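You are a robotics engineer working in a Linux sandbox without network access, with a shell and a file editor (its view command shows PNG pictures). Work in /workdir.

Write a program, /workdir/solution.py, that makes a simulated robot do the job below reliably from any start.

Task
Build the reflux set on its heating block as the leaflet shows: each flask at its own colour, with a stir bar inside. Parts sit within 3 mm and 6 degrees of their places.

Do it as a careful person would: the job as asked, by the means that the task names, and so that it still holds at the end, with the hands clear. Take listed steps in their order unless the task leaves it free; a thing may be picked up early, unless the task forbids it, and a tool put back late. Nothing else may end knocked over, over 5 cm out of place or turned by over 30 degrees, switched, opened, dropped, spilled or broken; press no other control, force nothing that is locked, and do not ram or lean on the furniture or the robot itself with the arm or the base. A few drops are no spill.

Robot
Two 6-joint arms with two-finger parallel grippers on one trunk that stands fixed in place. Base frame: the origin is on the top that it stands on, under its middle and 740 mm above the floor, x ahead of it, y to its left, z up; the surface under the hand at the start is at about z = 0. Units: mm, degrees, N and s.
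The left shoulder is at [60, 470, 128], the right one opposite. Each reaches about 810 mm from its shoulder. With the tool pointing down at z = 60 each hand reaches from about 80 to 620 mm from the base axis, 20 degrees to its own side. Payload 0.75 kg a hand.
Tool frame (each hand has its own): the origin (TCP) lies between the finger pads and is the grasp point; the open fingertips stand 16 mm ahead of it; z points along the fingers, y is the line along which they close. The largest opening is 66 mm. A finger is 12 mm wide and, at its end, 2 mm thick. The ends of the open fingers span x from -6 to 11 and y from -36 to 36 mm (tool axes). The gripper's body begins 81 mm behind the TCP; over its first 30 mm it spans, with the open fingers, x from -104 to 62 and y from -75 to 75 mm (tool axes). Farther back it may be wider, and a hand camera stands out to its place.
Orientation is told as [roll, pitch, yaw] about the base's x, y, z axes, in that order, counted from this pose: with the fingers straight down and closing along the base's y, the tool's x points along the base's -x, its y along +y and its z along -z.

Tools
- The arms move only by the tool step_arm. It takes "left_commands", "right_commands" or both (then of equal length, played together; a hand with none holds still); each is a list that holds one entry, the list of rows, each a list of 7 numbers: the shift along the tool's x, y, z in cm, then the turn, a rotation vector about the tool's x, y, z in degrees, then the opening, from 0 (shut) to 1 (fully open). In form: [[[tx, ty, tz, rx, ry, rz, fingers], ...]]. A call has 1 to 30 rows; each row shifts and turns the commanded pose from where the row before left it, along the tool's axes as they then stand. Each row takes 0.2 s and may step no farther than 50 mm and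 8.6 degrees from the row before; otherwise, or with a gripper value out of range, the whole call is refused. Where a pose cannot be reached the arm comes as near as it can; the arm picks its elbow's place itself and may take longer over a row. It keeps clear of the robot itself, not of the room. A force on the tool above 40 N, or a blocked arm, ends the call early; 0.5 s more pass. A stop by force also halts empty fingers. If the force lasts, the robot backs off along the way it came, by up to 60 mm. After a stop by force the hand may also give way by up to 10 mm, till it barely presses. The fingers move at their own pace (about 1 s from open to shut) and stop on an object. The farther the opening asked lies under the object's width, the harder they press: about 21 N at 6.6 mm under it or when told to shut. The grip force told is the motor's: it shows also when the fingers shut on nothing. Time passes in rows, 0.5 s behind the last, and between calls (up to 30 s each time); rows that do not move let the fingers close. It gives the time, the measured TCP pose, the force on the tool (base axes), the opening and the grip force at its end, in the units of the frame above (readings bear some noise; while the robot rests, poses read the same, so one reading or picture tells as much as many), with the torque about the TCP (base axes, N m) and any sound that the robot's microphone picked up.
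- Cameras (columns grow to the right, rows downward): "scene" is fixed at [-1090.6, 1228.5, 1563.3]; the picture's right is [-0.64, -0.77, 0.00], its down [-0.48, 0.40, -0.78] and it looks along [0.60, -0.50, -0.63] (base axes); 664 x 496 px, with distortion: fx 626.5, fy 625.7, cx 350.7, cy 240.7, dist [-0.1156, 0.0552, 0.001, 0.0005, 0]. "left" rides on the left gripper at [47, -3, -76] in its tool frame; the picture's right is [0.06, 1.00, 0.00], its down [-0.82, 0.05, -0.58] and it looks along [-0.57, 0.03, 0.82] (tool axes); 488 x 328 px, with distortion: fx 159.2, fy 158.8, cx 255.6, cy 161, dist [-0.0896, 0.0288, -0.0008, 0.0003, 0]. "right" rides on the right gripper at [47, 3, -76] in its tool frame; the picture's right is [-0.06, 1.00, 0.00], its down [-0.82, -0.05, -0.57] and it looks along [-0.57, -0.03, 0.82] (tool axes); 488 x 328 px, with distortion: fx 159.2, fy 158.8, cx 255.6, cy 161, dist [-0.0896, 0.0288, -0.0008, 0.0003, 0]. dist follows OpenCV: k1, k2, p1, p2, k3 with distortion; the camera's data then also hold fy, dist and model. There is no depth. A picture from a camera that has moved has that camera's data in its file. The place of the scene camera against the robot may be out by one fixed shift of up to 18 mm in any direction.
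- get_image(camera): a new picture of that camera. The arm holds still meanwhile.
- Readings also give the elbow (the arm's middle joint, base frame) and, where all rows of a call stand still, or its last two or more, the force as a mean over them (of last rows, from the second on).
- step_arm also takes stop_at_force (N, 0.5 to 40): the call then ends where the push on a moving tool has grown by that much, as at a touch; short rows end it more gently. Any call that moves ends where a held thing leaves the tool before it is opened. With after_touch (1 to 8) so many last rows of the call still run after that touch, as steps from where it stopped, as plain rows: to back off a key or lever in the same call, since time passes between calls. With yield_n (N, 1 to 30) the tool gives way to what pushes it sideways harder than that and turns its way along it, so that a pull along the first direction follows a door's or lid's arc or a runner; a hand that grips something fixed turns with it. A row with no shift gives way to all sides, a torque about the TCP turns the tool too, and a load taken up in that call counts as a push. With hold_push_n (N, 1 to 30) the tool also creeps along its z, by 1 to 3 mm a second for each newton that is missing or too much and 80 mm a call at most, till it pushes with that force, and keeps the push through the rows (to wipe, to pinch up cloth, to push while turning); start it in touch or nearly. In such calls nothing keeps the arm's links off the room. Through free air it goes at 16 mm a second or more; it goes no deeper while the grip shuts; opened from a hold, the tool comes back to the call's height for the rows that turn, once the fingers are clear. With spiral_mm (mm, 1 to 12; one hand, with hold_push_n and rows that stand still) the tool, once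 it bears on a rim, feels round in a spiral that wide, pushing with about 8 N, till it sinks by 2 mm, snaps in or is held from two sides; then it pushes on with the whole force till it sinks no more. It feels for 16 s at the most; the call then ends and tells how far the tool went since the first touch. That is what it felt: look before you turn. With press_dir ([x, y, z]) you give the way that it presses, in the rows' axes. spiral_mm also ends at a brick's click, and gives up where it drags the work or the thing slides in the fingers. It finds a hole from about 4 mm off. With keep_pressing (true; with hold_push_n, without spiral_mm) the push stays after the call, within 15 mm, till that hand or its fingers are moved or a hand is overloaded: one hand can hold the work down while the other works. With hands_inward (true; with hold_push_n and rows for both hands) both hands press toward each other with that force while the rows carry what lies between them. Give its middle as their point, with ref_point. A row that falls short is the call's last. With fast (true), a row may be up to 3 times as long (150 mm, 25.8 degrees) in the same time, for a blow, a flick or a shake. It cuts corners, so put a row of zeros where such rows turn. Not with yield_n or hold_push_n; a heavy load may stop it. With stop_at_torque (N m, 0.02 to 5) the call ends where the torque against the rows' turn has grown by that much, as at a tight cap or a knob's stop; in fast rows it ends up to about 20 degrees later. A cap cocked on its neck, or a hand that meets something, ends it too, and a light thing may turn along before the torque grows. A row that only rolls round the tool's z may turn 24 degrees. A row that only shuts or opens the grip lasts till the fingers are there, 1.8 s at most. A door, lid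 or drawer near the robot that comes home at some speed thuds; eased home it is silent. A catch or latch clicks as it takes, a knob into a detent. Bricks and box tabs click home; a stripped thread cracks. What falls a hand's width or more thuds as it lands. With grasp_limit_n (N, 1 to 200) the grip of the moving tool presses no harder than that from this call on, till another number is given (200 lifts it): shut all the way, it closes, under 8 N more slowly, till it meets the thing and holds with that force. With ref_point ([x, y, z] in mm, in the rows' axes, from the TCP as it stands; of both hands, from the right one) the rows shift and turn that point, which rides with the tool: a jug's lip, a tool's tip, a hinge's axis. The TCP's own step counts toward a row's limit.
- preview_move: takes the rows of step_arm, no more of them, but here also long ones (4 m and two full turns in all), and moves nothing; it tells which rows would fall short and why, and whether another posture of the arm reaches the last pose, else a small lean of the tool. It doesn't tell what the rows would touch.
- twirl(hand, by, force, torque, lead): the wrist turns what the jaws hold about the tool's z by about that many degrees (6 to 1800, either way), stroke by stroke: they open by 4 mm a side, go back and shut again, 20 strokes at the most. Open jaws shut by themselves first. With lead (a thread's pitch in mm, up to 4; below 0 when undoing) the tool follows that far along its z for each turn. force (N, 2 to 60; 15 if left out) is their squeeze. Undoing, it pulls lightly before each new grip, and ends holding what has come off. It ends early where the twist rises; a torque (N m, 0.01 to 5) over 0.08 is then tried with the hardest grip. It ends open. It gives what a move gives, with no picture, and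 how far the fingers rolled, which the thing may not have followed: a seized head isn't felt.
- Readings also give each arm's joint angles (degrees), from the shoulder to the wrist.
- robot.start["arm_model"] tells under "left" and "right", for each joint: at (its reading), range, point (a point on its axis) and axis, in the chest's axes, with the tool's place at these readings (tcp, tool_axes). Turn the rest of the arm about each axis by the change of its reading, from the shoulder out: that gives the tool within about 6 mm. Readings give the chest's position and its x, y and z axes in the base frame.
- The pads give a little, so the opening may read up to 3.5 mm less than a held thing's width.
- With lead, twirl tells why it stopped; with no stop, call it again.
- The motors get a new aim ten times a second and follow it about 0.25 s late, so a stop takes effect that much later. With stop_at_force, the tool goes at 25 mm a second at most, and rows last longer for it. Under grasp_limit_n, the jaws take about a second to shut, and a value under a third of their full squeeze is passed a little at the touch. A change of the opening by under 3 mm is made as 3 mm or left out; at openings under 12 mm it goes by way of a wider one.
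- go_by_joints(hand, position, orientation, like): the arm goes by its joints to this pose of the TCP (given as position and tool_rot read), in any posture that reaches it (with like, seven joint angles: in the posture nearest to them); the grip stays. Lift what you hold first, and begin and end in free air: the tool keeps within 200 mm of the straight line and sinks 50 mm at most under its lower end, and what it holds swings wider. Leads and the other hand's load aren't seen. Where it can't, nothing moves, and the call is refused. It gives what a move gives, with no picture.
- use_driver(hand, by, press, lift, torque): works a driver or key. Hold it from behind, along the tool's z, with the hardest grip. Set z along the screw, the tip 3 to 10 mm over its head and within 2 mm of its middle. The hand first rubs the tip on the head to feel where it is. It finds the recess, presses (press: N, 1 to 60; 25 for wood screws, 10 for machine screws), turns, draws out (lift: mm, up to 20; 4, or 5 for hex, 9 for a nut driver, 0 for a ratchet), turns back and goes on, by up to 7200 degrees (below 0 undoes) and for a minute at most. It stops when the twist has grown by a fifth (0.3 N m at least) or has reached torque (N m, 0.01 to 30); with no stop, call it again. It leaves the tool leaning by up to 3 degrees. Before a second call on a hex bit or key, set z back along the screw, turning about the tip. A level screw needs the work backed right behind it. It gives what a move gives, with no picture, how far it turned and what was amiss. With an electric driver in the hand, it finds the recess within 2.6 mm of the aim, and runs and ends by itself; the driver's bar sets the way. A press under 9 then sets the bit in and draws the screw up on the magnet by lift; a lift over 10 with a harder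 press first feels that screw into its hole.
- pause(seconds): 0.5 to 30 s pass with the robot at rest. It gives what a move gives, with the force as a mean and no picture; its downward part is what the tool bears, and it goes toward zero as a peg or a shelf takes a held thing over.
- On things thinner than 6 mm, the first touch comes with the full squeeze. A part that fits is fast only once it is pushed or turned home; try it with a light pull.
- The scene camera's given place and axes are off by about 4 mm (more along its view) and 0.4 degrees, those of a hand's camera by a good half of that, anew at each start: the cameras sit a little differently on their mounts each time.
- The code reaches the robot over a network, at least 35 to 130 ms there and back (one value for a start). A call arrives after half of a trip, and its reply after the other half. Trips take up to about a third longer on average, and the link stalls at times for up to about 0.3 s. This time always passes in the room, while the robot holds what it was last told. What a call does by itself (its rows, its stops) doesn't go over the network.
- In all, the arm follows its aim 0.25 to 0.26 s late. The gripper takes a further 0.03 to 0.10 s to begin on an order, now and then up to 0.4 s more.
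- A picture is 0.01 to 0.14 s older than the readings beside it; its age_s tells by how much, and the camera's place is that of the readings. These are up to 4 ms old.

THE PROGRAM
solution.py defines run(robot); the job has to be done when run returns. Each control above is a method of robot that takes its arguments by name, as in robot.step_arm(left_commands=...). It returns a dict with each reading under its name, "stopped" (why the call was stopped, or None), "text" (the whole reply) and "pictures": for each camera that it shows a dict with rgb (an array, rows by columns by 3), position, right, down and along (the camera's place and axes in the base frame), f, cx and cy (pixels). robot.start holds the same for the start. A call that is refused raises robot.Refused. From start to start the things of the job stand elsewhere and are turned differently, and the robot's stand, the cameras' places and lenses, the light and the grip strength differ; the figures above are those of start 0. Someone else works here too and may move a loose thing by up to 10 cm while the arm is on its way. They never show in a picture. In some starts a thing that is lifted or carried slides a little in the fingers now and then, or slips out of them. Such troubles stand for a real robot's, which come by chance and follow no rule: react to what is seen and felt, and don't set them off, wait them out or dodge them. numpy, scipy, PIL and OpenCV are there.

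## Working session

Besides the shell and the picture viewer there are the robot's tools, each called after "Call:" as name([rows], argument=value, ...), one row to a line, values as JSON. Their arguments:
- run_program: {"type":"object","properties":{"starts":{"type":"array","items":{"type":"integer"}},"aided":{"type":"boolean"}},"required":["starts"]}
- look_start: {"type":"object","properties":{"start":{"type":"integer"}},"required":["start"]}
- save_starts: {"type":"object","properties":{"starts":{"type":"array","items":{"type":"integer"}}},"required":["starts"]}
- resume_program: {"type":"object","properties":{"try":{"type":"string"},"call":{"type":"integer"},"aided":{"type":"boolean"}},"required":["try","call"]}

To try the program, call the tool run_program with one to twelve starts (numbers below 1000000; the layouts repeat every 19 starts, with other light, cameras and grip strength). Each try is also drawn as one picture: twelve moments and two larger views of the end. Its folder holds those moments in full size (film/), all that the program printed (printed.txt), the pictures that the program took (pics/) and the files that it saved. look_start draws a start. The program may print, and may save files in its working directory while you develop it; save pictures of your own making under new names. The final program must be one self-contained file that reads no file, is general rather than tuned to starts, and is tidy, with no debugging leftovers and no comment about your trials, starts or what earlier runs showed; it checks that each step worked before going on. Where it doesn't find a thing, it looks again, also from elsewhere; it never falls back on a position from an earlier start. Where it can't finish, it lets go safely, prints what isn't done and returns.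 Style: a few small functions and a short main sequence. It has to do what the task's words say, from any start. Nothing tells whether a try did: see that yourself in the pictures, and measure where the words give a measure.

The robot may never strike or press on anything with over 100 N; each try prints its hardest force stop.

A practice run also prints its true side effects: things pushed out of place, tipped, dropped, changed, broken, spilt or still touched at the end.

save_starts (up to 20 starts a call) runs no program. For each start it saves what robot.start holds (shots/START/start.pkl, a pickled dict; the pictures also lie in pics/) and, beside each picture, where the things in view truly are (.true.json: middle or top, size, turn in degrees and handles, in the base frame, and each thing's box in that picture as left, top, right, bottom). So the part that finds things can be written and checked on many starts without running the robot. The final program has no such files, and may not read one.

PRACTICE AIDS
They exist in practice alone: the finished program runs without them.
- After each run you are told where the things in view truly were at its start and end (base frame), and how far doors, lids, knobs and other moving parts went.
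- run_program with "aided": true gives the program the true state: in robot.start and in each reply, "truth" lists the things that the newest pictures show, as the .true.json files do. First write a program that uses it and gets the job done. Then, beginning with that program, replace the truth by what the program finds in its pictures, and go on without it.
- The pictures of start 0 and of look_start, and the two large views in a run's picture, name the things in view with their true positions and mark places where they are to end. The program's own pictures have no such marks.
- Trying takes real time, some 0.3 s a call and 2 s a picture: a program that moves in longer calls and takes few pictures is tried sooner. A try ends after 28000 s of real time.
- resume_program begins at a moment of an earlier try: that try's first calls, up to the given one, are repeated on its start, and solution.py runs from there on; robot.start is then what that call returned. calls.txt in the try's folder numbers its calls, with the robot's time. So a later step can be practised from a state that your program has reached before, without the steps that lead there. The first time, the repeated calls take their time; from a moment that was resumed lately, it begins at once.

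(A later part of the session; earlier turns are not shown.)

```bash
cd /workdir; cat src/a_*.py src/b_*.py src/c_*.py
```

```text
"""Builds the reflux set on its heating block, using the two hand cameras.

Lengths are in mm and angles in degrees. A pose is a 4 x 4 matrix; most functions also take stacks of them.
"""
from collections import namedtuple
from copy import copy
from itertools import product

import cv2
import numpy as np
from numpy.linalg import inv, norm
from scipy.ndimage import maximum_filter
from scipy.spatial.transform import Rotation

X, Y, Z = np.eye(3)


def trace(*a): pass  #D
LOG = dict(views=[], moves=[], notes=[])  #D
class Failed(Exception):
    """A step did not work; the text says what went wrong."""


# ---------------------------------------------------------------- poses

def pose(place=(0, 0, 0), turn=(0, 0, 0)):
    place, turn = np.broadcast_arrays(np.array(place, float), np.array(turn, float))
    out = np.tile(np.eye(4), (*place.shape[:-1], 1, 1))
    out[..., :3, :3] = Rotation.from_rotvec(np.radians(turn).reshape(-1, 3)).as_matrix().reshape(*place.shape, 3)
    out[..., :3, 3] = place
    return out


def shift(axis, length):
    return pose(np.multiply.outer(length, axis))


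def spin(axis, angle):
    return pose(turn=np.multiply.outer(angle, axis))


def carry(frame, points):
    return points @ frame[..., :3, :3].swapaxes(-1, -2) + frame[..., None, :3, 3]


def at(frame, point):
    return frame[..., :3, :3] @ point + frame[..., :3, 3]


def turn_of(frame):
    return Rotation.from_matrix(frame[:3, :3]).as_rotvec(degrees=True)


def unit(vectors):
    return vectors / (norm(vectors, axis=-1, keepdims=True) + 1e-9)


def tilt_of(frame):
    return np.degrees(np.arccos(np.clip(frame[..., 2, 2], -1, 1)))


# ---------------------------------------------------------------- kinematics

DOWN = spin(Y, 180)
UPPER_ARM, FOREARM = np.hypot(60, 300), 300
TOOL = pose((199.5, 0, 0), (0, 90, 0))
JOINT_LOW, JOINT_HIGH = np.array([[-170, -98, 20, -165, 16, -169], [170, 66, 150, 165, 121, 169]])


def leaning(heading, lean):
    """The fingers point down and lean toward the heading, with the camera on their underside."""
    return spin(Z, heading) @ spin(Y, -lean) @ DOWN


def shoulder(side):
    return np.array([60, 470 * side, 127.9])


def links(side, joints):
    """Poses of the upper arm, the forearm and the tool."""
    q = np.moveaxis(joints, -1, 0)
    upper = pose(shoulder(side)) @ spin(Z, -side * q[0]) @ spin(Y, q[1])
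    fore = upper @ pose((60, 0, 300)) @ spin(Y, q[2] - 90) @ spin(X, -side * q[3])
    return upper, fore, fore @ shift(X, FOREARM) @ spin(Y, q[4]) @ spin(X, -side * q[5]) @ TOOL


def solve(side, tool):
    """Joint angles for a tool pose, with the elbow up."""
    wrist = tool @ inv(TOOL)
    x, y, z = np.moveaxis(wrist[..., :3, 3] - shoulder(side), -1, 0)
    span = np.clip(np.sqrt(x * x + y * y + z * z), 10, UPPER_ARM + FOREARM - 0.01)
    heading, rise = np.degrees(np.arctan2(y, x)), np.degrees(np.arctan2(z, np.hypot(x, y)))
    upper = rise + np.degrees(np.arccos((span ** 2 + UPPER_ARM ** 2 - FOREARM ** 2) / (2 * span * UPPER_ARM)))
    fore = rise - np.degrees(np.arccos((span ** 2 + FOREARM ** 2 - UPPER_ARM ** 2) / (2 * span * FOREARM)))
    m = spin(Y, fore) @ spin(Z, -heading) @ wrist
    roll, bend, twist = np.degrees([np.arctan2(m[..., 1, 0], -m[..., 2, 0]), np.arccos(np.clip(m[..., 0, 0], -1, 1)),
                                    np.arctan2(m[..., 0, 1], m[..., 0, 2])])
    lift = np.degrees(np.arctan2(300, 60)) - upper
    return np.stack([-side * heading, lift, 90 - lift - fore, -side * roll, bend, -side * twist], -1)


# ---------------------------------------------------------------- moving an arm

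OPEN = 66
FRICTION = np.array([0.25, 0.58, 0.45, 0.14, 0.12, 0.28])  # how far each joint trails its aim while it turns
ARM_ERRORS = [0.5, 0.5, 0.5, 3, 2, 3] + [3, 3, 3, 0.15, 0.15, 0.15] + [5, 5, 1.5, 0.3, 0.3]  # usual sizes, see Arm.adopt


class Arm:
    """Keeps track of one arm's commanded and true joints and steers it through its friction."""

    def __init__(self, robot, name, side):
        self.robot, self.name, self.side = robot, name, side
        self.adopt(np.zeros(len(ARM_ERRORS)))
        self.sag, self.sense, self.bias = np.array([0, 1.0, 0.6, 0, 0, 0]), np.zeros(6), np.zeros(3)
        self.opening, self.load, self.hold, self.grip = OPEN, None, None, None  # grip: the load's pose in the tool frame
        self.read(robot.start)
        self.bias = robot.start["pictures"][name]["position"] - at(self.tool, (47, -2.8 * side, -75.7))
        place = np.add(robot.start[name + "_position"], 15 * Z)
        self.aim = solve(side, pose(place) @ DOWN)
        self.read(robot.go_by_joints(hand=name, position=place.tolist(), orientation=[0, 0, 0]))

    def adopt(self, errors):
        """Takes on the errors of the joint readings, of the camera's place and of the arm's own place."""
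        self.offset, self.mount = errors[:6], pose(errors[6:9], errors[9:12])
        self.base = pose(shoulder(self.side) + errors[12:15], (*errors[15:], 0)) @ pose(-shoulder(self.side))

    def links(self, joints):
        return [self.base @ link for link in links(self.side, joints)]

    def solve(self, tool):
        return solve(self.side, inv(self.base) @ tool)

    def read(self, reply):
        turn = Rotation.from_euler("xyz", reply[self.name + "_tool_rot"], degrees=True).as_rotvec(degrees=True)
        self.motors = solve(self.side, pose(reply[self.name + "_position"] + self.bias, turn) @ DOWN)
        self.gap = reply[self.name + "_finger_gap"]

    @property
    def joints(self):
        return self.motors + self.offset

    @property
    def tool(self):
        return self.links(self.joints)[2]

    def send(self, aims, rest=2):
        """Runs through commanded joint angles, one a row, and rests for some rows."""
        aims = [*aims, *rest * aims[-1:]]
        for first in range(0, len(aims), 30):
            tools = links(self.side, np.array([self.aim, *aims[first:first + 30]]))[2]
            rows = [[*(step[:3, 3] / 10).round(6).tolist(), *turn_of(step).round(6).tolist(), float(self.opening / OPEN)]
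                    for step in inv(tools[:-1]) @ tools[1:]]
            reply = self.robot.step_arm(**{self.name + "_commands": [rows]})
            self.read(reply)
            self.aim = aims[first + len(rows) - 1]
            if "measured one" in reply["text"] or np.abs(self.aim - self.motors)[:3].max() > 5:
                self.aim, self.sense = self.motors, np.zeros(6)
            if reply["stopped"]:
                raise Failed(f"the {self.name} arm was stopped: {reply['stopped']}")

    def lead(self, change):
        """How far the aim has to be ahead of each joint for a change of their angles."""
        self.sense = np.where(np.abs(change) > 0.04, np.sign(change), self.sense)
        return self.sense * FRICTION

    def follow(self, path, pace=40):
        """Moves through true joint angles, at most pace mm a row, and learns how far the joints sag."""
        aims, before = [self.aim], self.joints
        for start, goal in zip([before, *path], path):
            aim = goal - self.offset + self.lead(goal - start) - self.sag
            tools = links(self.side, np.linspace(aims[-1], aim, 13))[2]
            rows = 12 * max(max(norm(step[:3, 3]), 5.5 * norm(turn_of(step))) for step in inv(tools[:-1]) @ tools[1:]) / pace
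            aims += list(np.linspace(aims[-1], aim, int(rows) + 2)[1:])
        self.send(aims[1:])
        turned = (self.joints - before) * self.sense > 0.3
        self.sag += turned * np.repeat((0.7, 0.25), 3) * (self.joints - path[-1]).clip(-0.6, 0.6)

    def slide(self, tool, pace=15):
        """Moves the tool along a straight line."""
        way = inv(self.tool) @ tool
        shares = np.linspace(0, 1, int(norm(way[:3, 3]) / pace) + 2)[1:, None]
        self.follow(self.solve(self.tool @ pose(shares * way[:3, 3], shares * turn_of(way))), pace)

    def nudge(self, change):
        """Turns the joints a little farther than they are aimed."""
        aim = self.aim - self.sense * FRICTION + change
        self.send(list(np.linspace(self.aim, aim + self.lead(change), 3)[1:]))

    def close_in(self, tool, point, way, halts):
        """Brings a point of the hand along a way toward its place in a tool pose, halting so many mm short of it.

        The wrist, which has the least friction, takes up the errors across the way.
        """
        for halt in halts:
            error = at(tool, point) - at(self.tool, point)
            wanted = 0.7 * error + (0.3 * error @ way - halt) * way
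            moves = np.array([10 * (self.solve(shift(way, 1) @ self.tool) - self.joints),
                              (0, 0, 0, 1, 0, -np.cos(np.radians(self.joints[4]))), (0, 0, 0, 0, 1, 0)])
            slopes = 100 * (at(self.links(self.joints + moves / 100)[2], point) - at(self.tool, point))
            self.nudge(np.linalg.solve(slopes @ slopes.T + 0.2 * np.eye(3), slopes @ wanted) @ moves)
            trace("close", halt, at(self.tool, point) - at(tool, point) + halt * way)  #D

    def lower(self, depth, push):
        """Goes straight down by depth, or until what it touches holds it back by push mm, and stops pressing."""
        top, sent, lag = self.tool[2, 3], 0, 0
        while lag < push and sent < depth:
            step = min(push + 1.5 - lag, depth - sent, 8)
            self.nudge(self.solve(shift(Z, -step) @ self.tool) - self.joints)
            sent += step
            lag = sent - (top - self.tool[2, 3])
            trace("lower", sent, at(self.tool, self.grip[:3, 3]))  #D
        self.sense = np.zeros(6)
        self.send([self.motors - self.sag], 1)

    def fingers(self, opening):
        self.opening = min(opening, OPEN)
        self.send([self.aim])

    def look(self):
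        return View(self, self.robot.get_image(camera=self.name)["pictures"][self.name])


# ---------------------------------------------------------------- pictures and fitting shapes to them

class View:
    """A hand camera's picture, scaled so that its usual grey is (1, 1, 1), with the fingers masked."""

    def __init__(self, arm, picture):
        self.arm, self.motors = arm, arm.motors
        self.centre, self.focus = np.array([picture["cx"], picture["cy"]]) - 0.5, np.array([picture["f"], picture["fy"]])
        self.distortion = picture["dist"]
        axes = Rotation.from_matrix(np.transpose([picture[name] for name in ("right", "down", "along")]))
        self.on_tool = inv(links(arm.side, arm.motors)[2]) @ pose(picture["position"], axes.as_rotvec(degrees=True))
        rgb = cv2.GaussianBlur(np.float32(picture["rgb"]), (0, 0), 0.7) + 1
        level = rgb.max(2)
        dark = np.uint8(level < 0.36 * np.percentile(level, 80))
        _, patches = cv2.connectedComponents(cv2.morphologyEx(dark, cv2.MORPH_OPEN, np.ones((5, 5))))
        fingers = np.isin(patches, patches[-15:][patches[-15:] > 0])
        self.clear = cv2.erode(np.uint8(~fingers), np.ones((3, 3)))
        free = rgb[~fingers]
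        self.rgb = rgb / (np.median(free / free.mean(1, keepdims=True), axis=0) * np.median(free.mean(1)))
        self.correct()

    def correct(self):
        self.tool = self.arm.links(self.motors + self.arm.offset)[2]
        self.camera = self.tool @ self.arm.mount @ self.on_tool

    def from_hand(self):
        """The same picture with the camera placed in the tool's frame, for what the hand holds."""
        other = copy(self)
        other.camera = inv(self.tool) @ self.camera
        return other

    def project(self, points):
        local = (points - self.camera[:3, 3]) @ self.camera[:3, :3]
        x, y = np.moveaxis(local[..., :2] / np.maximum(local[..., 2:], 0.3 * norm(local, axis=-1, keepdims=True)), -1, 0)
        k1, k2, p1, p2, k3 = self.distortion
        r = x * x + y * y
        scale = 1 + r * (k1 + r * (k2 + r * k3)) + 2 * (p1 * y + p2 * x)
        pixels = np.stack([x * scale + p2 * r, y * scale + p1 * r], -1) * self.focus + self.centre
        return np.where(local[..., 2:] > 0.35 * norm(local, axis=-1, keepdims=True), pixels, -1000)

    def sample(self, pixels):
        """Colours at a grid of pixels, and whether the room is seen there."""
        pixels = np.float32(pixels)
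        if not pixels.size:
            return np.ones((*pixels.shape[:2], 3)), np.zeros(pixels.shape[:2], bool)
        return (cv2.remap(self.rgb, pixels, None, cv2.INTER_LINEAR, borderMode=cv2.BORDER_REPLICATE),
                cv2.remap(self.clear, pixels, None, cv2.INTER_NEAREST) > 0)

    def hidden(self, points, solids, beyond=0.5):
        sights = unit(self.camera[:3, 3] - points)[:, None] * (beyond + np.linspace(0, 11, 16)[:, None] ** 2)
        return distance(solids, points[:, None] + sights).min(1) < 0


def is_colour(tint):
    return np.abs(tint).max(1) > 0.5


def match(view, shape, frame, reach, solids=()):
    """Looks across each edge of the shape that no solid hides for the picture's edge, up to reach pixels away.

    An edge is a point, its direction, the way outward and a tint: how its inside differs in colour from its
    outside, or zero if that isn't known. Gives the points, the pixels found, the normals and weights.
    """
    points, along, outward, tint = shape.edges(at(inv(frame), view.camera[:3, 3]))
    pixels, ahead, beside = view.project(carry(frame, np.array([points, points + along / 9, points + outward / 9])))
    normals = unit(ahead - pixels)[:, ::-1] * (1, -1)
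    normals *= np.where(((beside - pixels) * normals).sum(1, keepdims=True) < 0, -1, 1)
    steps = np.arange(-reach - 1, reach + 1.1, 0.5)
    colour, clear = view.sample(pixels[:, None] + normals[:, None] * steps[:, None])
    fall = (colour[:, :-2] - colour[:, 2:]) * (clear[:, :-2] & clear[:, 2:])[..., None]
    slope = np.where(tint.any(1)[:, None], np.einsum("nsc,nc->ns", fall, unit(tint)), norm(fall, axis=2))
    middle, steps = slope[:, 1:-1], steps[2:-2]
    peaks = middle * ((middle >= slope[:, :-2]) & (middle >= slope[:, 2:]) & (slope[:, :-2] * slope[:, 2:] > 0))
    best, each = (np.sqrt(peaks.clip(0)) * np.exp(-0.5 * (steps / reach) ** 2)).argmax(1), np.arange(len(points))
    before, peak, after = (slope[each, best + k] for k in range(3))
    found = steps[best] + 0.25 * (before - after) / np.minimum(before - 2 * peak + after, -1e-6)
    weights = (peaks[each, best] / np.where(is_colour(tint), 0.05, 0.15)).clip(0, 1)
    seen = clear[:, np.abs(np.arange(clear.shape[1]) - clear.shape[1] // 2) <= 3].all(1)
    seen &= ~view.hidden(carry(frame, points), solids)
    weights[weights < 0.2] = 0
    return points[seen], (pixels + normals * found[:, None])[seen], normals[seen], weights[seen]


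def misses(view, frame, matches):
    points, pixels, normals, _ = matches
    return ((view.project(carry(frame, points)) - pixels) * normals).sum(1)


def descend(errors, values, weights, slack, scale):
    """Robust least squares in which each value is expected to be zero within its slack."""
    for _ in range(3):
        now = errors(values)
        slopes = np.array([(errors(values + step) - now) / 0.01 for step in 0.01 * np.eye(len(values))])
        weighted = slopes * weights / (1 + (now / scale) ** 2)
        information = weighted @ slopes.T + np.diag(1 / np.square(slack))
        values = values - np.linalg.solve(information, weighted @ now + values / np.square(slack))
    return values


def fit(shape, frame, views, slack, solids=(), axes=None, reaches=(5, 3, 2, 2)):
    """Moves a shape's pose until its edges lie on those of the views.

    slack says how far it may shift along and turn about the axes (by default the base's, through its middle).
    Gives the pose and the share of its edges that were found there.
    """
    axes = pose(at(frame, shape.middle)) if axes is None else axes
    values, solids = np.zeros(6), [solid for solid in solids if distance([solid], frame[:3, 3]) < 149]

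    def placed(v):
        return axes @ pose(v[:3], v[3:]) @ inv(axes) @ frame

    for reach in reaches:
        found = [match(view, shape, placed(values), reach, solids) for view in views]
        weights = np.concatenate([m[3] for m in found])

        def errors(v):
            there = placed(v)
            return np.concatenate([misses(view, there, m) for view, m in zip(views, found)])

        values = descend(errors, values, weights, slack, reach / 4)
    hits = (np.abs(errors(values)) < 0.8) & (weights > 0)
    return placed(values), hits.sum() / max(len(hits), 40)


# ---------------------------------------------------------------- the heating block

TINTS = {"red": (2, -1, -1), "blue": (-1, 0, 1), "green": (-1, 2, -1), "yellow": (1, 1, -2), "pink": (3, -3, 0),
         "bright": (0.1, 0.1, 0.1), "dark": (-0.1, -0.1, -0.1), "plain": (0, 0, 0), "": (0, 0, 0)}
BLOCK_TOP, WELL_FLOOR = 62, 46
WELLS = {"red": 68, "blue": 0, "green": -68}
PROBE_HOLE = -120


class Block:
    """The block's edges. Its origin is on the table under the middle well; x points away from the labels."""

    middle = np.array([0, 0, BLOCK_TOP])

    def __init__(self):
        self.rows = []
        angles = np.radians(np.arange(0, 360, 15))
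        for colour, y in WELLS.items():
            self.outline([(21.9 * np.cos(a), y + 21.9 * np.sin(a), BLOCK_TOP) for a in angles])
            self.outline([(x, y + 15.85 * side, BLOCK_TOP) for x, side in ((-38.6, -1), (-26.3, -1), (-26.3, 1), (-38.6, 1))],
                         colour, closed=False, pitch=3)
        self.outline([(37.85 * a, y, BLOCK_TOP) for a, y in ((-1, -101.5), (1, -101.5), (1, 108.1), (-1, 108.1))], closed=False)
        self.outline([(37.85 * a, y, 58) for a, y in ((-1, -104), (-1, -137.2), (1, -137.2), (1, -104))], closed=False)
        self.outline([(60 * a, y, 32.3) for a, y in ((-1, -147), (1, -147), (1, 123), (-1, 123))])
        for low, high in ((-101, -85), (-51, -17), (17, 51), (85, 108)):
            self.outline([(-37.85, high, BLOCK_TOP), (-37.85, low, BLOCK_TOP)], closed=False)
        self.rows = np.array(self.rows).swapaxes(0, 1)

    def outline(self, corners, tint="", closed=True, pitch=7):
        corners = np.array(corners + corners[:closed], float)
        for a, b in zip(corners, corners[1:]):
            count = int(norm(b - a) / pitch) + 1
            self.rows += [(a + (b - a) * (k + 0.5) / count, unit(b - a), np.cross(unit(b - a), Z), TINTS[tint])
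                          for k in range(count)]

    def edges(self, eye):
        points = self.rows[0]
        on_the_way = points + (eye - points) * ((BLOCK_TOP - 4 - points[:, 2:]) / (eye[2] - points[:, 2:]))
        hidden = (points[:, 2] < 40) & (np.abs(on_the_way[:, :2] - (0, -14)) < (40, 125)).all(1)
        return self.rows[:, ~hidden]


BLOCK = Block()
BLOCK_BULK = [((-60, -147, 0), (60, 123, 33)), ((-38, -138, 0), (38, 109, 62)), ((-12, -169, 0), (12, 145, 2)),
              ((-5, -162, 0), (5, 138, 6)), ((-76, -128, 0), (-60, -102, 30))]


def showing(rgb, look):
    """How strongly pixels show a look: a brightness, or a hue that is 0 for grey and for other hues."""
    level = rgb.mean(-1)
    if look in ("bright", "dark"):
        return np.log(level.clip(0.3, 2.2)) * (1 if look == "bright" else -1)
    r, g, b = np.moveaxis(rgb, -1, 0) / (level + 0.15)
    if look == "pink":
        return 2 * np.minimum(r + b - 2 * g, 2 * (r - g)).clip(0, 0.25) * (np.maximum(r, b) - g < 0.45)
    return {"red": r - np.maximum(g, b) - np.abs(g - b), "green": g - np.maximum(r, b), "blue": b - np.maximum(r, g),
            "yellow": np.minimum(r, g) - b}[look].clip(0, 0.5)


def find_block(view):
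    """The block's pose as one view has it, or None: first by its three labels, then by its edges."""
    x, y = np.meshgrid(np.arange(60, 480, 2.0), np.arange(-200, 320, 2.0), indexing="ij")
    colour, clear = view.sample(view.project(np.stack([x, y, np.full_like(x, BLOCK_TOP - 2)], -1)))
    marks = {name: cv2.blur(np.float32(showing(colour, name).clip(0, 0.25) * clear), (13, 7)) for name in WELLS}
    best = (0.06, None)
    for yaw in range(-30, 31, 2):
        steps = {name: np.int32(np.rint(-(spin(Z, yaw) @ [-33, well, 0, 0])[:2] / 2)) for name, well in WELLS.items()}
        score = np.min([np.roll(marks[name], steps[name], (0, 1)) for name in WELLS], axis=0)
        score = cv2.blur(score, (5, 3))
        if score.max() > best[0]:
            best = (score.max(), pose((x.flat[score.argmax()], y.flat[score.argmax()], 0), yaw * Z))
    if best[1] is None:
        return None
    frame, share = fit(BLOCK, best[1], [view], (20, 20, 15, 4, 4, 4), reaches=(7, 6, 4, 3, 2, 2))
    return frame if share > 0.55 else None


def calibrate(arms, sightings):
    """Finds the joint offsets and camera places with which all (view, pose) sightings show one upright block."""
    first = sightings[0][1]
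    guess = pose(first[:3, 3] * (1, 1, 0), turn_of(first) * Z)
    slack = [50, 50, 10] + 2 * ARM_ERRORS
    views, values = [view for view, _ in sightings], np.zeros(len(slack))
    found = [match(view, BLOCK, frame, 2) for view, frame in sightings]

    def adopt(v):
        for arm, own in zip(arms, np.split(v[3:], 2)):
            arm.adopt(own)
        for view in views:
            view.correct()
        return pose((v[0], v[1], 0)) @ guess @ spin(Z, v[2])

    def errors(v):
        block = adopt(v)
        return np.concatenate([misses(view, block, m) for view, m in zip(views, found)])

    for scale in (20, 3, 0.7, 0.4):
        values = descend(errors, values, np.concatenate([m[3] for m in found]) / 2, slack, scale)
        if scale < 1:
            found = [match(view, BLOCK, adopt(values), 2) for view in views]
    return adopt(values)
```

```bash
cd /workdir; cat src/d_*.py src/e_*.py src/f_*.py
```

```text
# ---------------------------------------------------------------- the parts

class Kind:
    """A kind of round part, with its z axis up as it stands when built in.

    profile: from the foot round the outside, as (z, radius, look of the stretch that begins there); a stretch
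        whose look is "" gives no dependable edge
    bulk: drums (from z, to z, radius) that hold it
    stances: ways it can rest, the steadiest first, as (tilt, height of its foot, look and z of the spot that shows it)
    holds: ways to grip it
    sure: the share of its edges that has to be found for it to count as seen
    """

    def __init__(self, name, profile, bulk, stances, holds, sure):
        self.name, self.bulk, self.stances, self.sure = name, bulk, stances, sure
        self.holds = sorted(holds, key=lambda hold: hold.cost)
        self.width = self.holds[0].width
        self.balls = np.array([(0, 0, z, min(r, (high - low) / 2 + 3)) for low, high, r in bulk
                               for z in np.linspace(low + min(r, (high - low) / 2), high - min(r, (high - low) / 2), 4)])
        self.corners = np.array([row[:2] for row in profile], float)
        self.looks = [row[2] for row in profile[:-1]]
        self.length = self.corners[:, 0].max()
        self.middle = self.length / 2 * Z

    def radius(self, z):
        outside = self.corners[:self.corners[:, 0].argmax() + 1]
        return np.interp(z, outside[:, 0], outside[:, 1], left=0, right=0)

    def edges(self, eye):
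        """The outline and the rings that are seen from the eye."""
        rows, runs = [], unit(np.diff(self.corners, axis=0))
        far, bearing = np.hypot(eye[0], eye[1]) + 1e-6, np.arctan2(eye[1], eye[0])
        tints = np.array([TINTS[look] for look in self.looks], float)

        def add(z, r, angle, along, outward, tint):
            out = np.stack([np.cos(angle), np.sin(angle), 0 * angle], -1)
            along = np.cross(Z, out) if along is None else along[0] * Z + along[1] * out
            rows.append(np.array([z[:, None] * Z + r[:, None] * out, along, outward[0] * Z + outward[1] * out, tint + 0 * out]))

        for k, (dz, dr) in enumerate(runs):
            count = int(norm(self.corners[k + 1] - self.corners[k]) / 2.5) + 1
            z, r = np.linspace(self.corners[k], self.corners[k + 1], 2 * count + 1)[1::2].T
            grazing = (r + dr * (eye[2] - z) / max(dz, 1e-6)) / far
            if self.looks[k] and dz > 0.1 and np.abs(grazing).max() < 0.95:
                for side in (1, -1):
                    add(z, r, bearing + side * np.arccos(grazing), (dz, dr), (-dr, dz), tints[k])
        for k in range(1, len(runs)):
            z, r = self.corners[k]
            angle = bearing + np.linspace(0, 2 * np.pi, int(2 * r) + 4, endpoint=False)
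            below, above = (dz * (far * np.cos(angle - bearing) - r) > dr * (eye[2] - z) for dz, dr in runs[k - 1:k + 1])
            marked = below & above & (tints[k - 1] != tints[k]).any()
            for seen, outward, tint in ((below & ~above & bool(self.looks[k - 1]), runs[k - 1], tints[k - 1]),
                                        (above & ~below & bool(self.looks[k]), -runs[k], tints[k]),
                                        (marked, runs[k - 1] + runs[k], tints[k - 1] - tints[k])):
                add(np.full(seen.sum(), z), np.full(seen.sum(), r), angle[seen], None, outward, tint)
        rows = np.concatenate(rows, axis=1)
        sight = rows[0][:, None] + unit(eye - rows[0])[:, None] * np.arange(2, 80, 2)[:, None]
        return rows[:, ~(norm(sight[..., :2], axis=-1) < self.radius(sight[..., 2]) - 0.3).any(1)]


Hold = namedtuple("Hold", "cost width bite tool")


def holds(z, width, bite, best, extra=0):
    """Grips across a part at a height z, so far ahead of the TCP, with the fingers leaning to its axis by about best."""
    return [Hold(extra + abs(lean - best) / 30 + flip / 120, width, bite,
                 shift(Z, z) @ leaning(0, lean) @ spin(Z, flip) @ pose((-1, 0, -bite)))
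            for lean in range(best % 10 + 20, 146, 10) for flip in (0, 180)]


def end_holds(z, width, radius):
    """Grips that close along a part's axis, about a height z and at a radius from the axis."""
    return [Hold(4, width, 13, shift(Z, z) @ leaning(0, 90) @ spin(Z, twist) @ pose((-1, 0, -13 - radius))) for twist in (90, 270)]


def flask(colour):
    return Kind(colour + " flask",
                [(0, 0, ""), (0, 17, ""), (5, 21, ""), (10, 21, ""), (20, 18.3, colour), (35.8, 12.7, "plain"),
                 (45.2, 9.3, "plain"), (66.5, 9.7, ""), (68, 10.6, "bright"), (68, 7.0, "dark"), (50, 6.3, "")],
                [(0, 24, 21), (24, 42, 16), (42, 68, 10)], [(0, 0, colour, 27), (100.6, 21.9, colour, 27)],
                holds(60, 19, 7, 40), 0.45)


FLASKS = {colour: flask(colour) for colour in WELLS}
BAR = Kind("stir bar",
           [(0, 0, "plain"), (0.3, 1.55, "plain"), (1.2, 2.85, "plain"), (2.5, 3.7, "plain"), (4, 4, "plain"),
            (21, 4, "plain"), (22.5, 3.7, "plain"), (23.8, 2.85, "plain"), (24.7, 1.55, "plain"), (25, 0, "")],
           [(0, 25, 4)], [(90, 4, "bright", 12.5), (0, 5.5, "socket", 19)],
           holds(17, 8, 13, 75) + holds(20, 8, 13, 65, 1.5) + end_holds(12.5, 25, 0), 0.5)
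THERMOMETER = Kind("thermometer",
                   [(0, 0, "plain"), (0, 1.3, "plain"), (25, 1.4, "yellow"), (25.2, 6.8, "yellow"), (49.6, 7, "yellow"),
                    (49.7, 13.6, "yellow"), (61, 14, "yellow"), (61, 12, "plain"), (61, 0, "")],
                   [(0, 25, 2), (25, 50, 7), (50, 61, 14)], [(76, 1.5, "yellow", 46), (0, 8.5, "yellow", 50)],
                   holds(55.5, 28, 6, 55) + holds(36, 14, 8, 90, 3) + end_holds(55.3, 11.4, 11.5), 0.38)
CONDENSER = Kind("condenser",
                 [(0, 0, "plain"), (0, 6.3, "plain"), (20, 7.1, ""), (20.2, 10.7, "blue"), (27, 10.7, ""),
                  (28, 14, ""), (93, 14, ""), (98, 9.7, "plain"), (118.5, 9.8, ""), (120, 10.6, "bright"), (120, 7.0, "dark"), (102, 6.3, "")],
                 [(0, 20, 7.5), (20, 98, 14), (98, 120, 10)], [(90, 14, "blue", 23.5), (0, 10, "dark", 120)],
                 holds(70, 28, 4, 45) + holds(50, 28, 4, 75, 3), 0.4)
TUBE = Kind("guard tube",
            [(0, 0, "plain"), (0, 6.3, "plain"), (19, 7.1, ""), (21.7, 9.6, "pink"), (51.6, 9.6, ""),
             (55, 11, ""), (61, 3.7, "plain"), (68, 3.7, "plain"), (68, 0, "")],
            [(0, 19, 7.5), (19, 60, 11), (60, 68, 4)], [(90, 11, "pink", 36), (0, 0, "pink", 36), (45, 4.5, "pink", 36)],
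            holds(40, 22, 7, 55) + holds(50, 22, 7, 55, 1.5), 0.34)


class Part:
    def __init__(self, kind, frame, share=1):
        self.kind, self.frame, self.share = kind, frame, share

    @property
    def middle(self):
        return self.frame[:3, 3] + self.frame[:3, 2] * self.kind.length / 2

    def solids(self):
        return [drum(self.frame, *size) for size in self.kind.bulk]


def contrast(kind, frame, views, shifts, blur):
    """How well the views show the kind's edges at a pose, for each shift of it; blur is the leeway in mm."""
    total, count = np.zeros(len(shifts)), np.zeros(len(shifts))
    for view in views:
        points, along, outward, tint = kind.edges(at(inv(frame), view.camera[:3, 3]))[:, ::2]
        points, along, outward = carry(frame, points), along @ frame[:3, :3].T, outward @ frame[:3, :3].T
        sight = points - view.camera[:3, 3]
        across = unit(np.cross(sight, along)) * np.maximum(blur, norm(sight, axis=1, keepdims=True) / 130)
        across *= np.where((across * outward).sum(1, keepdims=True) < 0, -1, 1)
        (inner, clear), (outer, also) = (view.sample(view.project(shifts[:, None] + points + way)) for way in (-across, across))
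        fall = (inner - outer) / (inner + outer + 0.4).mean(2, keepdims=True)
        strength = np.where(tint.any(1), (fall * unit(tint)).sum(2) / np.where(is_colour(tint), 0.05, 0.15), norm(fall, axis=2) / 0.4)
        total += (np.tanh(strength) * (clear & also)).sum(1)
        count += (clear & also).sum(1)
    return total / (count + 15)


def stance_slack(frame):
    """How far a resting part's pose may be from its stance."""
    tilt = tilt_of(frame)
    return (8, 8, 2, 0.7, 0.7, 0.1) if tilt < 10 else (8, 8, 2, 1, 1, 8) if tilt > 70 else (8, 8, 4, 6, 6, 8)


def lock_on(kind, stance, spot, views, solids, within=8):
    """The best fitting pose of a part that rests in a stance with its spot near a point, and the share of edges found."""
    tilt, foot, _, z = stance
    step = max(2, within / 4)
    shifts = combinations(*2 * [np.arange(-within, within + 0.1, step)], [0]).T
    tries = []
    for heading in range(0, 1 if tilt == 0 else 180 if kind is BAR else 360, 15):
        frame = pose(foot * Z) @ spin(Z, heading) @ spin(Y, tilt)
        frame = pose((spot - at(frame, z * Z)) * (1, 1, 0)) @ frame
        scores = contrast(kind, frame, views[:4], shifts, 0.8 * step)
        tries.append((scores.max(), pose(shifts[scores.argmax()]) @ frame))
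    frames = [frame for _, frame in sorted(tries, key=lambda pair: -pair[0])]
    reverse = [frame for frame in frames if frame[:2, 2] @ frames[0][:2, 2] < -0.3]
    return max((fit(kind, frame, views, stance_slack(frame), solids) for frame in frames[:1] + reverse[:1]), key=lambda pair: pair[1])


# ---------------------------------------------------------------- keeping clear of things

def box(frame, low, high):
    """A solid: the way into its own frame, its half sizes and the radius of its upright edges."""
    return inv(frame @ pose(np.add(low, high) / 2)), np.subtract(high, low) / 2, 0


def drum(frame, low, high, radius):
    return inv(frame @ shift(Z, (low + high) / 2)), np.array([0, 0, (high - low) / 2]), radius


def distance(solids, points):
    """How far points are outside the nearest solid, up to 150 mm."""
    flat = np.float32(points).reshape(-1, 3)
    nearest = np.full(len(flat), 150, np.float32)
    for inward, half, radius in solids:
        x, y, z = np.abs(np.float32(inward[:3, :3]) @ flat.T + np.float32(inward[:3, 3:])) - np.float32(half)[:, None]
        around = np.sqrt(x.clip(0) ** 2 + y.clip(0) ** 2) + np.maximum(x, y).clip(None, 0) - radius
        nearest = np.minimum(nearest, np.sqrt(around.clip(0) ** 2 + z.clip(0) ** 2) + np.maximum(around, z).clip(None, 0))
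    return nearest.reshape(np.shape(points)[:-1])


def hand_balls(opening):
    """The gripper as balls (x, y, z, radius) in the tool frame."""
    slices = [(14.5, -4.5, 6.5, 1.5), (8, -3.5, 7.5, 2.5), (0, -3, 8, 4), (-10, -4, 10, 6), (-22, -5, 11, 9),
              (-40, -8, 14, 13), (-62, -10, 14, 15)]
    fingers = [(x, side * (opening / 2 + r), z, r) for z, low, high, r in slices for x in np.linspace(low, high, 3)
               for side in (1, -1)]
    rail = [(x, y, -87, 17) for x in (-10, 10) for y in range(-66, 67, 22)]
    body = [(-6, 0, z, 42) for z in (-125, -160, -200)]
    return np.array(fingers + rail + body + [(-55, 0, -118, 30), (-85, 0, -118, 30), (53, 0, -83, 14), (38, 0, -100, 18)])


ROBOT = [drum(np.eye(4), 0, 55, 62), drum(np.eye(4), 0, 125, 50), drum(pose(100 * Z, -22 * Y), 0, 700, 35),
         *(drum(pose(shoulder(side) * (1, 1, 0)), 0, high, r) for side in (1, -1) for high, r in ((20, 120), (190, 75)))]
FOREARM_BALLS = np.array([(x, 0, 0, 40) for x in range(40, 301, 43)])


def arm_balls(arm, joints, opening=None):
    """Centres and radii of balls that cover the forearm and the hand: as it is, or empty with a given opening."""
    _, fore, tool = arm.links(joints)
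    hand = hand_balls(arm.gap if opening is None else opening)
    if arm.load and opening is None:
        balls = arm.load.kind.balls
        hand = np.r_[hand, np.c_[carry(arm.grip, balls[:, :3]), balls[:, 3]]]
    centres = np.concatenate([carry(tool, hand[:, :3]), carry(fore, FOREARM_BALLS[:, :3])], -2)
    return centres, np.r_[hand[:, 3], FOREARM_BALLS[:, 3]]


def room(arm, joints, solids, opening=None):
    """The gap between the arm and the solids or the table in each posture; fingertips may go down to the table."""
    gaps = np.full(joints.shape[:-1], -99.0)
    valid = ((joints > JOINT_LOW - 3) & (joints < JOINT_HIGH + 3)).all(-1)
    if valid.any():
        centres, radii = arm_balls(arm, joints[valid], opening)
        gaps[valid] = (np.minimum(distance(solids, centres), centres[..., 2] + 10 * (radii < 8)) - radii).min(-1)
    return gaps


def strain(joints):
    """A cost that grows as joints near the ends of their ranges."""
    margin = np.minimum(joints - JOINT_LOW, JOINT_HIGH - joints)
    return ((1 - margin / 15).clip(0) ** 2).sum(-1) + 99 * (margin < 0).any(-1)


def effort(start, goal):
    return norm((goal - start) * (1, 1, 0.8, 0.5, 0.5, 0.35), axis=-1)


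def ways_out(arm, joints):
    """No waypoint, or one that is raised and drawn back from a posture."""
    tool = arm.links(joints)[2]
    inward = unit((shoulder(arm.side) - tool[:3, 3]) * (1, 1, 0))
    outs = arm.solve(np.array([pose(up * Z + pull * inward) @ tool @ shift(Z, -back) for up, pull, back in
                               ((40, 0, 0), (90, 0, 0), (30, 0, 50), (100, 40, 60), (170, 30, 0), (220, 100, 0))]))
    return [[]] + [[out] for out in outs if strain(out) < 50]


def ways_round(arm, goal):
    """No waypoint, or one high above the middle of the way, with the hand turned to any side."""
    place = (arm.tool + arm.links(goal)[2])[:3, 3] / 2
    turns = spin(Z, np.arange(0, 360, 30)) @ pose(turn=turn_of(arm.tool))
    overs = arm.solve(np.concatenate([pose((*place[:2], z)) @ turns for z in (190, 300)]))
    return [[], [parking(arm)]] + [[over] for over in overs if strain(over) < 50]


def travel(arm, goal, solids):
    """Goes to the joint angles by a short way that keeps high and well clear, and keeps a flask upright."""
    def roughness(a, b):
        key = (*a, *b)
        if key not in known:
            way = np.linspace(a, b, int(effort(a, b) / 1.2) + 3)
            away = np.array([effort(start, way), effort(way, goal)])
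            wanted, gaps = np.minimum(25, (ends[:, None] + 1.2 * away).min(0)), room(arm, way, solids)
            low = (np.minimum(85, 4 * away.min(0)) - room(arm, way, [])).clip(0).max()
            tilt = (tilt_of(arm.links(way)[2] @ arm.grip).max() - tilt_of(arm.tool @ arm.grip)).clip(0) if spills else 0
            barred = (gaps < np.minimum(wanted, 10) - 4).any() or tilt > 28
            known[key] = 1e4 * barred + 6 * (wanted - gaps).clip(0).max() + low + 2 * tilt
        return known[key]

    start, known, best = arm.joints, {}, (1e4, None)
    ends, spills = room(arm, np.array([start, goal]), solids), bool(arm.load) and arm.load.kind in FLASKS.values()
    paths = [np.array([start, *first, *between, *last, goal])
             for first, between, last in product(ways_out(arm, start), ways_round(arm, goal), ways_out(arm, goal))]
    for cost, path in sorted(((effort(p[:-1], p[1:]).sum() + 10 * len(p), p) for p in paths), key=lambda pair: pair[0]):
        for a, b in zip(path, path[1:]):
            cost += roughness(a, b) if cost < best[0] else 0
        best = min(best, (cost, path), key=lambda pair: pair[0])
    if best[1] is None:
        raise Failed(f"the {arm.name} arm has no clear way")
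    for corner in best[1][1:]:
        arm.follow([corner])


def parking(arm):
    return arm.solve(pose((280, 470 * arm.side, 260)) @ leaning(0, 20))


def combinations(*axes):
    return np.array(list(product(*axes)), float).T


def viewpoint(arm, point, solids, earlier=(), ranges=(50, 85, 130), leans=(0, 18, 36)):
    """Joint angles for a near, clear look at a point, from a direction unlike those of the earlier views."""
    heading, lean, away = combinations(range(0, 360, 15), leans, ranges)
    tools = pose(point) @ leaning(heading, lean) @ pose(np.outer(away + 76, (0.2, 0, -1)) + (-47, 0, 76))
    joints, eyes = arm.solve(tools), at(tools, (47, 0, -76))
    sights = unit(eyes - point)
    cost = effort(arm.joints, joints) / 60 + strain(joints) + (away - ranges[0]) / 70
    cost += 2 * (distance(solids, point + sights[:, None] * np.arange(35, 130, 10)[:, None]).min(1) < 4)
    for view in earlier:
        apart = np.degrees(np.arccos((sights @ unit(view.camera[:3, 3] - point)).clip(-1, 1)))
        cost += 4 * (1 - apart / 45).clip(0) ** 2
    gaps = room(arm, joints, solids)
    cost += (25 - gaps).clip(0) / 10 + 99 * (gaps < 14)
    if cost.min() > 50:
        raise Failed(f"the {arm.name} hand cannot look there")
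    return joints[cost.argmin()]


# ---------------------------------------------------------------- searching the table

CELL = 2.5
TABLE = (-75, -490), (630, 605)


def cells_of(low, high, z):
    x, y = np.meshgrid(np.arange(low[0], high[0], CELL), np.arange(low[1], high[1], CELL), indexing="ij")
    return np.stack([x, y, np.full_like(x, z)], -1)


def mosaic(views, cells, look):
    """A map of how strongly the views show a look at a grid of points; near and steep views count most."""
    total, weight = np.zeros(cells.shape[:2]), np.full(cells.shape[:2], 0.03)
    for view in views:
        eye = view.camera[:3, 3]
        near = np.ix_(np.abs(cells[:, 0, 0] - eye[0]) < 330, np.abs(cells[0, :, 1] - eye[1]) < 330)
        if cells[near].size:
            colour, clear = view.sample(view.project(cells[near]))
            away = norm(eye - cells[near], axis=-1)
            share = clear * (eye[2] - cells[near][..., 2]).clip(0) / away * (100 / (away + 150)) ** 2
            total[near] += share * showing(colour, look)
            weight[near] += share
    return np.float32(total / weight)


def find_plate(name, views, height, half, holes, yaws, solids):
    """The pose of a bright rectangle with dark holes (y, radius) that lies level at a height, clear of the solids."""
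    cells = cells_of(*TABLE, height)
    level, free = mosaic(views, cells, "bright"), distance(solids, cells - Z) > 10
    reach = CELL * (int(max(half) / CELL) + 8)
    around, best = cells_of((-reach, -reach), (reach + 1, reach + 1), 0), (0.1, None)
    for yaw in yaws:
        points = around @ spin(Z, yaw)[:3, :3]
        outside = (np.abs(points[..., :2]) - half).max(-1)
        dark = np.any([norm(points - y * Y, axis=-1) < r for y, r in holes], axis=0)
        bright, rim = (outside < 0) & ~dark, (outside > 0) & (outside < 10)
        scores = [cv2.filter2D(level, -1, bright / bright.sum() - other / other.sum()) for other in (rim, dark) if other.any()]
        score = np.min(scores, axis=0) * 0.5 + np.mean(scores, axis=0) * 0.5
        score = (score * free).ravel()
        if score.max() > best[0]:
            best = (score.max(), pose(cells.reshape(-1, 3)[score.argmax()] * (1, 1, 0), yaw * Z))
    if best[1] is None:
        raise Failed(f"the {name} was not found")
    return best[1]


def stand(frame, length, height):
    return [box(frame, (-28, -length / 2, 0), (28, length / 2, 4)), box(frame, (-21, -length / 2, 0), (21, length / 2, height))]


def find_fixtures(views, block):
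    """Solids for the block, the leaflet and the three stands, and the holes of the stir bar stand."""
    solids = ROBOT + [box(block, *corners) for corners in BLOCK_BULK]
    leaflet = find_plate("leaflet", views, 9, (9, 210), [], range(-30, 31), solids + [box(block, (-700, -900, 0), (70, 900, 50))])
    solids.append(box(leaflet @ pose((-7, 0, 4), 29 * Y), (0, -214, -20), (150, 214, 300)))
    tubes = find_plate("guard tube stand", views, 34, (21, 94), [(-66, 7), (-22, 7), (22, 7)], range(0, 360, 2), solids)
    solids += stand(tubes, 188, 34)
    bars = find_plate("stir bar stand", views, 14, (20, 66), [(-40, 5), (0, 5), (40, 5)], range(0, 180, 2), solids)
    solids += stand(bars, 132, 14)
    racked = [part.middle for part in search(CONDENSER, 3, views, solids, [], stances=CONDENSER.stances[1:])]
    if len(racked) < 3:
        raise Failed("the condenser stand was not found")
    x, y, _ = max((a - b for a, b in product(racked, racked)), key=norm)
    solids += stand(pose(np.mean(racked, axis=0) * (1, 1, 0), np.degrees(np.arctan2(-x, y)) * Z), 177, 30)
    return solids, carry(bars, np.array([(0, y, 14) for y in (-40, 0, 40)]))


def best_views(views, point, solids, count=6):
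    """The nearest views that show a point freely."""
    def cost(view):
        clear = view.sample(view.project(point + 12 * np.array([[X, -X, Y, -Y, Z, -Z]])))[1].mean()
        far = norm(view.camera[:3, 3] - point) + 600 * (1 - clear)
        return far if far > 500 else far + 500 * view.hidden(point[None], solids, 12)[0]
    costs = [cost(view) for view in views]
    return [views[k] for k in np.argsort(costs)[:count] if costs[k] < 500]


def spots(views, cells, look, size, solids):
    """(strength, point) for patches of about a size that show a look more than most of their surroundings."""
    level = cv2.GaussianBlur(mosaic(views, cells, look), (0, 0), size / 4 / CELL)
    ring = at(spin(Z, np.arange(0, 360, 30)), (size * 0.7 + 10) / CELL * X)[:, :2]
    score = level - np.sort([np.roll(level, np.int32(np.rint(step)), (0, 1)) for step in ring], axis=0)[-4]
    peaks = (score == maximum_filter(score, 9)) & (score > 0.02) & (distance(solids, cells) > 2)
    return list(zip(score[peaks], cells[peaks]))


def is_plugged(views, socket):
    level = mosaic(views, cells_of(socket - 10, socket + 11, socket[2]), "bright")
    return np.median(level) - level[3:6, 3:6].mean() < 0.42


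def search(kind, count, views, solids, sockets, area=TABLE, stances=None):
    """Up to count parts of a kind that the views show in an area, clear of the solids, the surest first."""
    leads, found = [], []
    for stance in stances or kind.stances:
        tilt, foot, look, z = stance
        if look == "socket":
            seen = [(0, socket) for socket in sockets if is_plugged(views, socket)]
        else:
            cells = cells_of(*area, foot + z * np.cos(np.radians(tilt)))
            seen = sorted(spots(views, cells, look, 10 if look == "dark" else kind.width, solids), key=lambda pair: -pair[0])
        leads += [(rank, stance, spot) for rank, (_, spot) in enumerate(seen[:count + (9 if tilt == 0 else 2)])]
    for rank, stance, spot in sorted(leads, key=lambda lead: lead[0]):
        if rank >= count and sum(part.share > 1.2 * kind.sure for part in found) >= count:
            break
        near = best_views(views, spot, solids)
        if len(near) > 1:
            part = Part(kind, *lock_on(kind, stance, spot, near, solids, 4 + kind.radius(stance[3])))
            rivals = [other for other in found if distance(other.solids(), part.middle) < 2]
            if part.share > max([kind.sure] + [other.share for other in rivals]):
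                found = [other for other in found if other not in rivals] + [part]
    return sorted(found, key=lambda part: -part.share)[:count]
```

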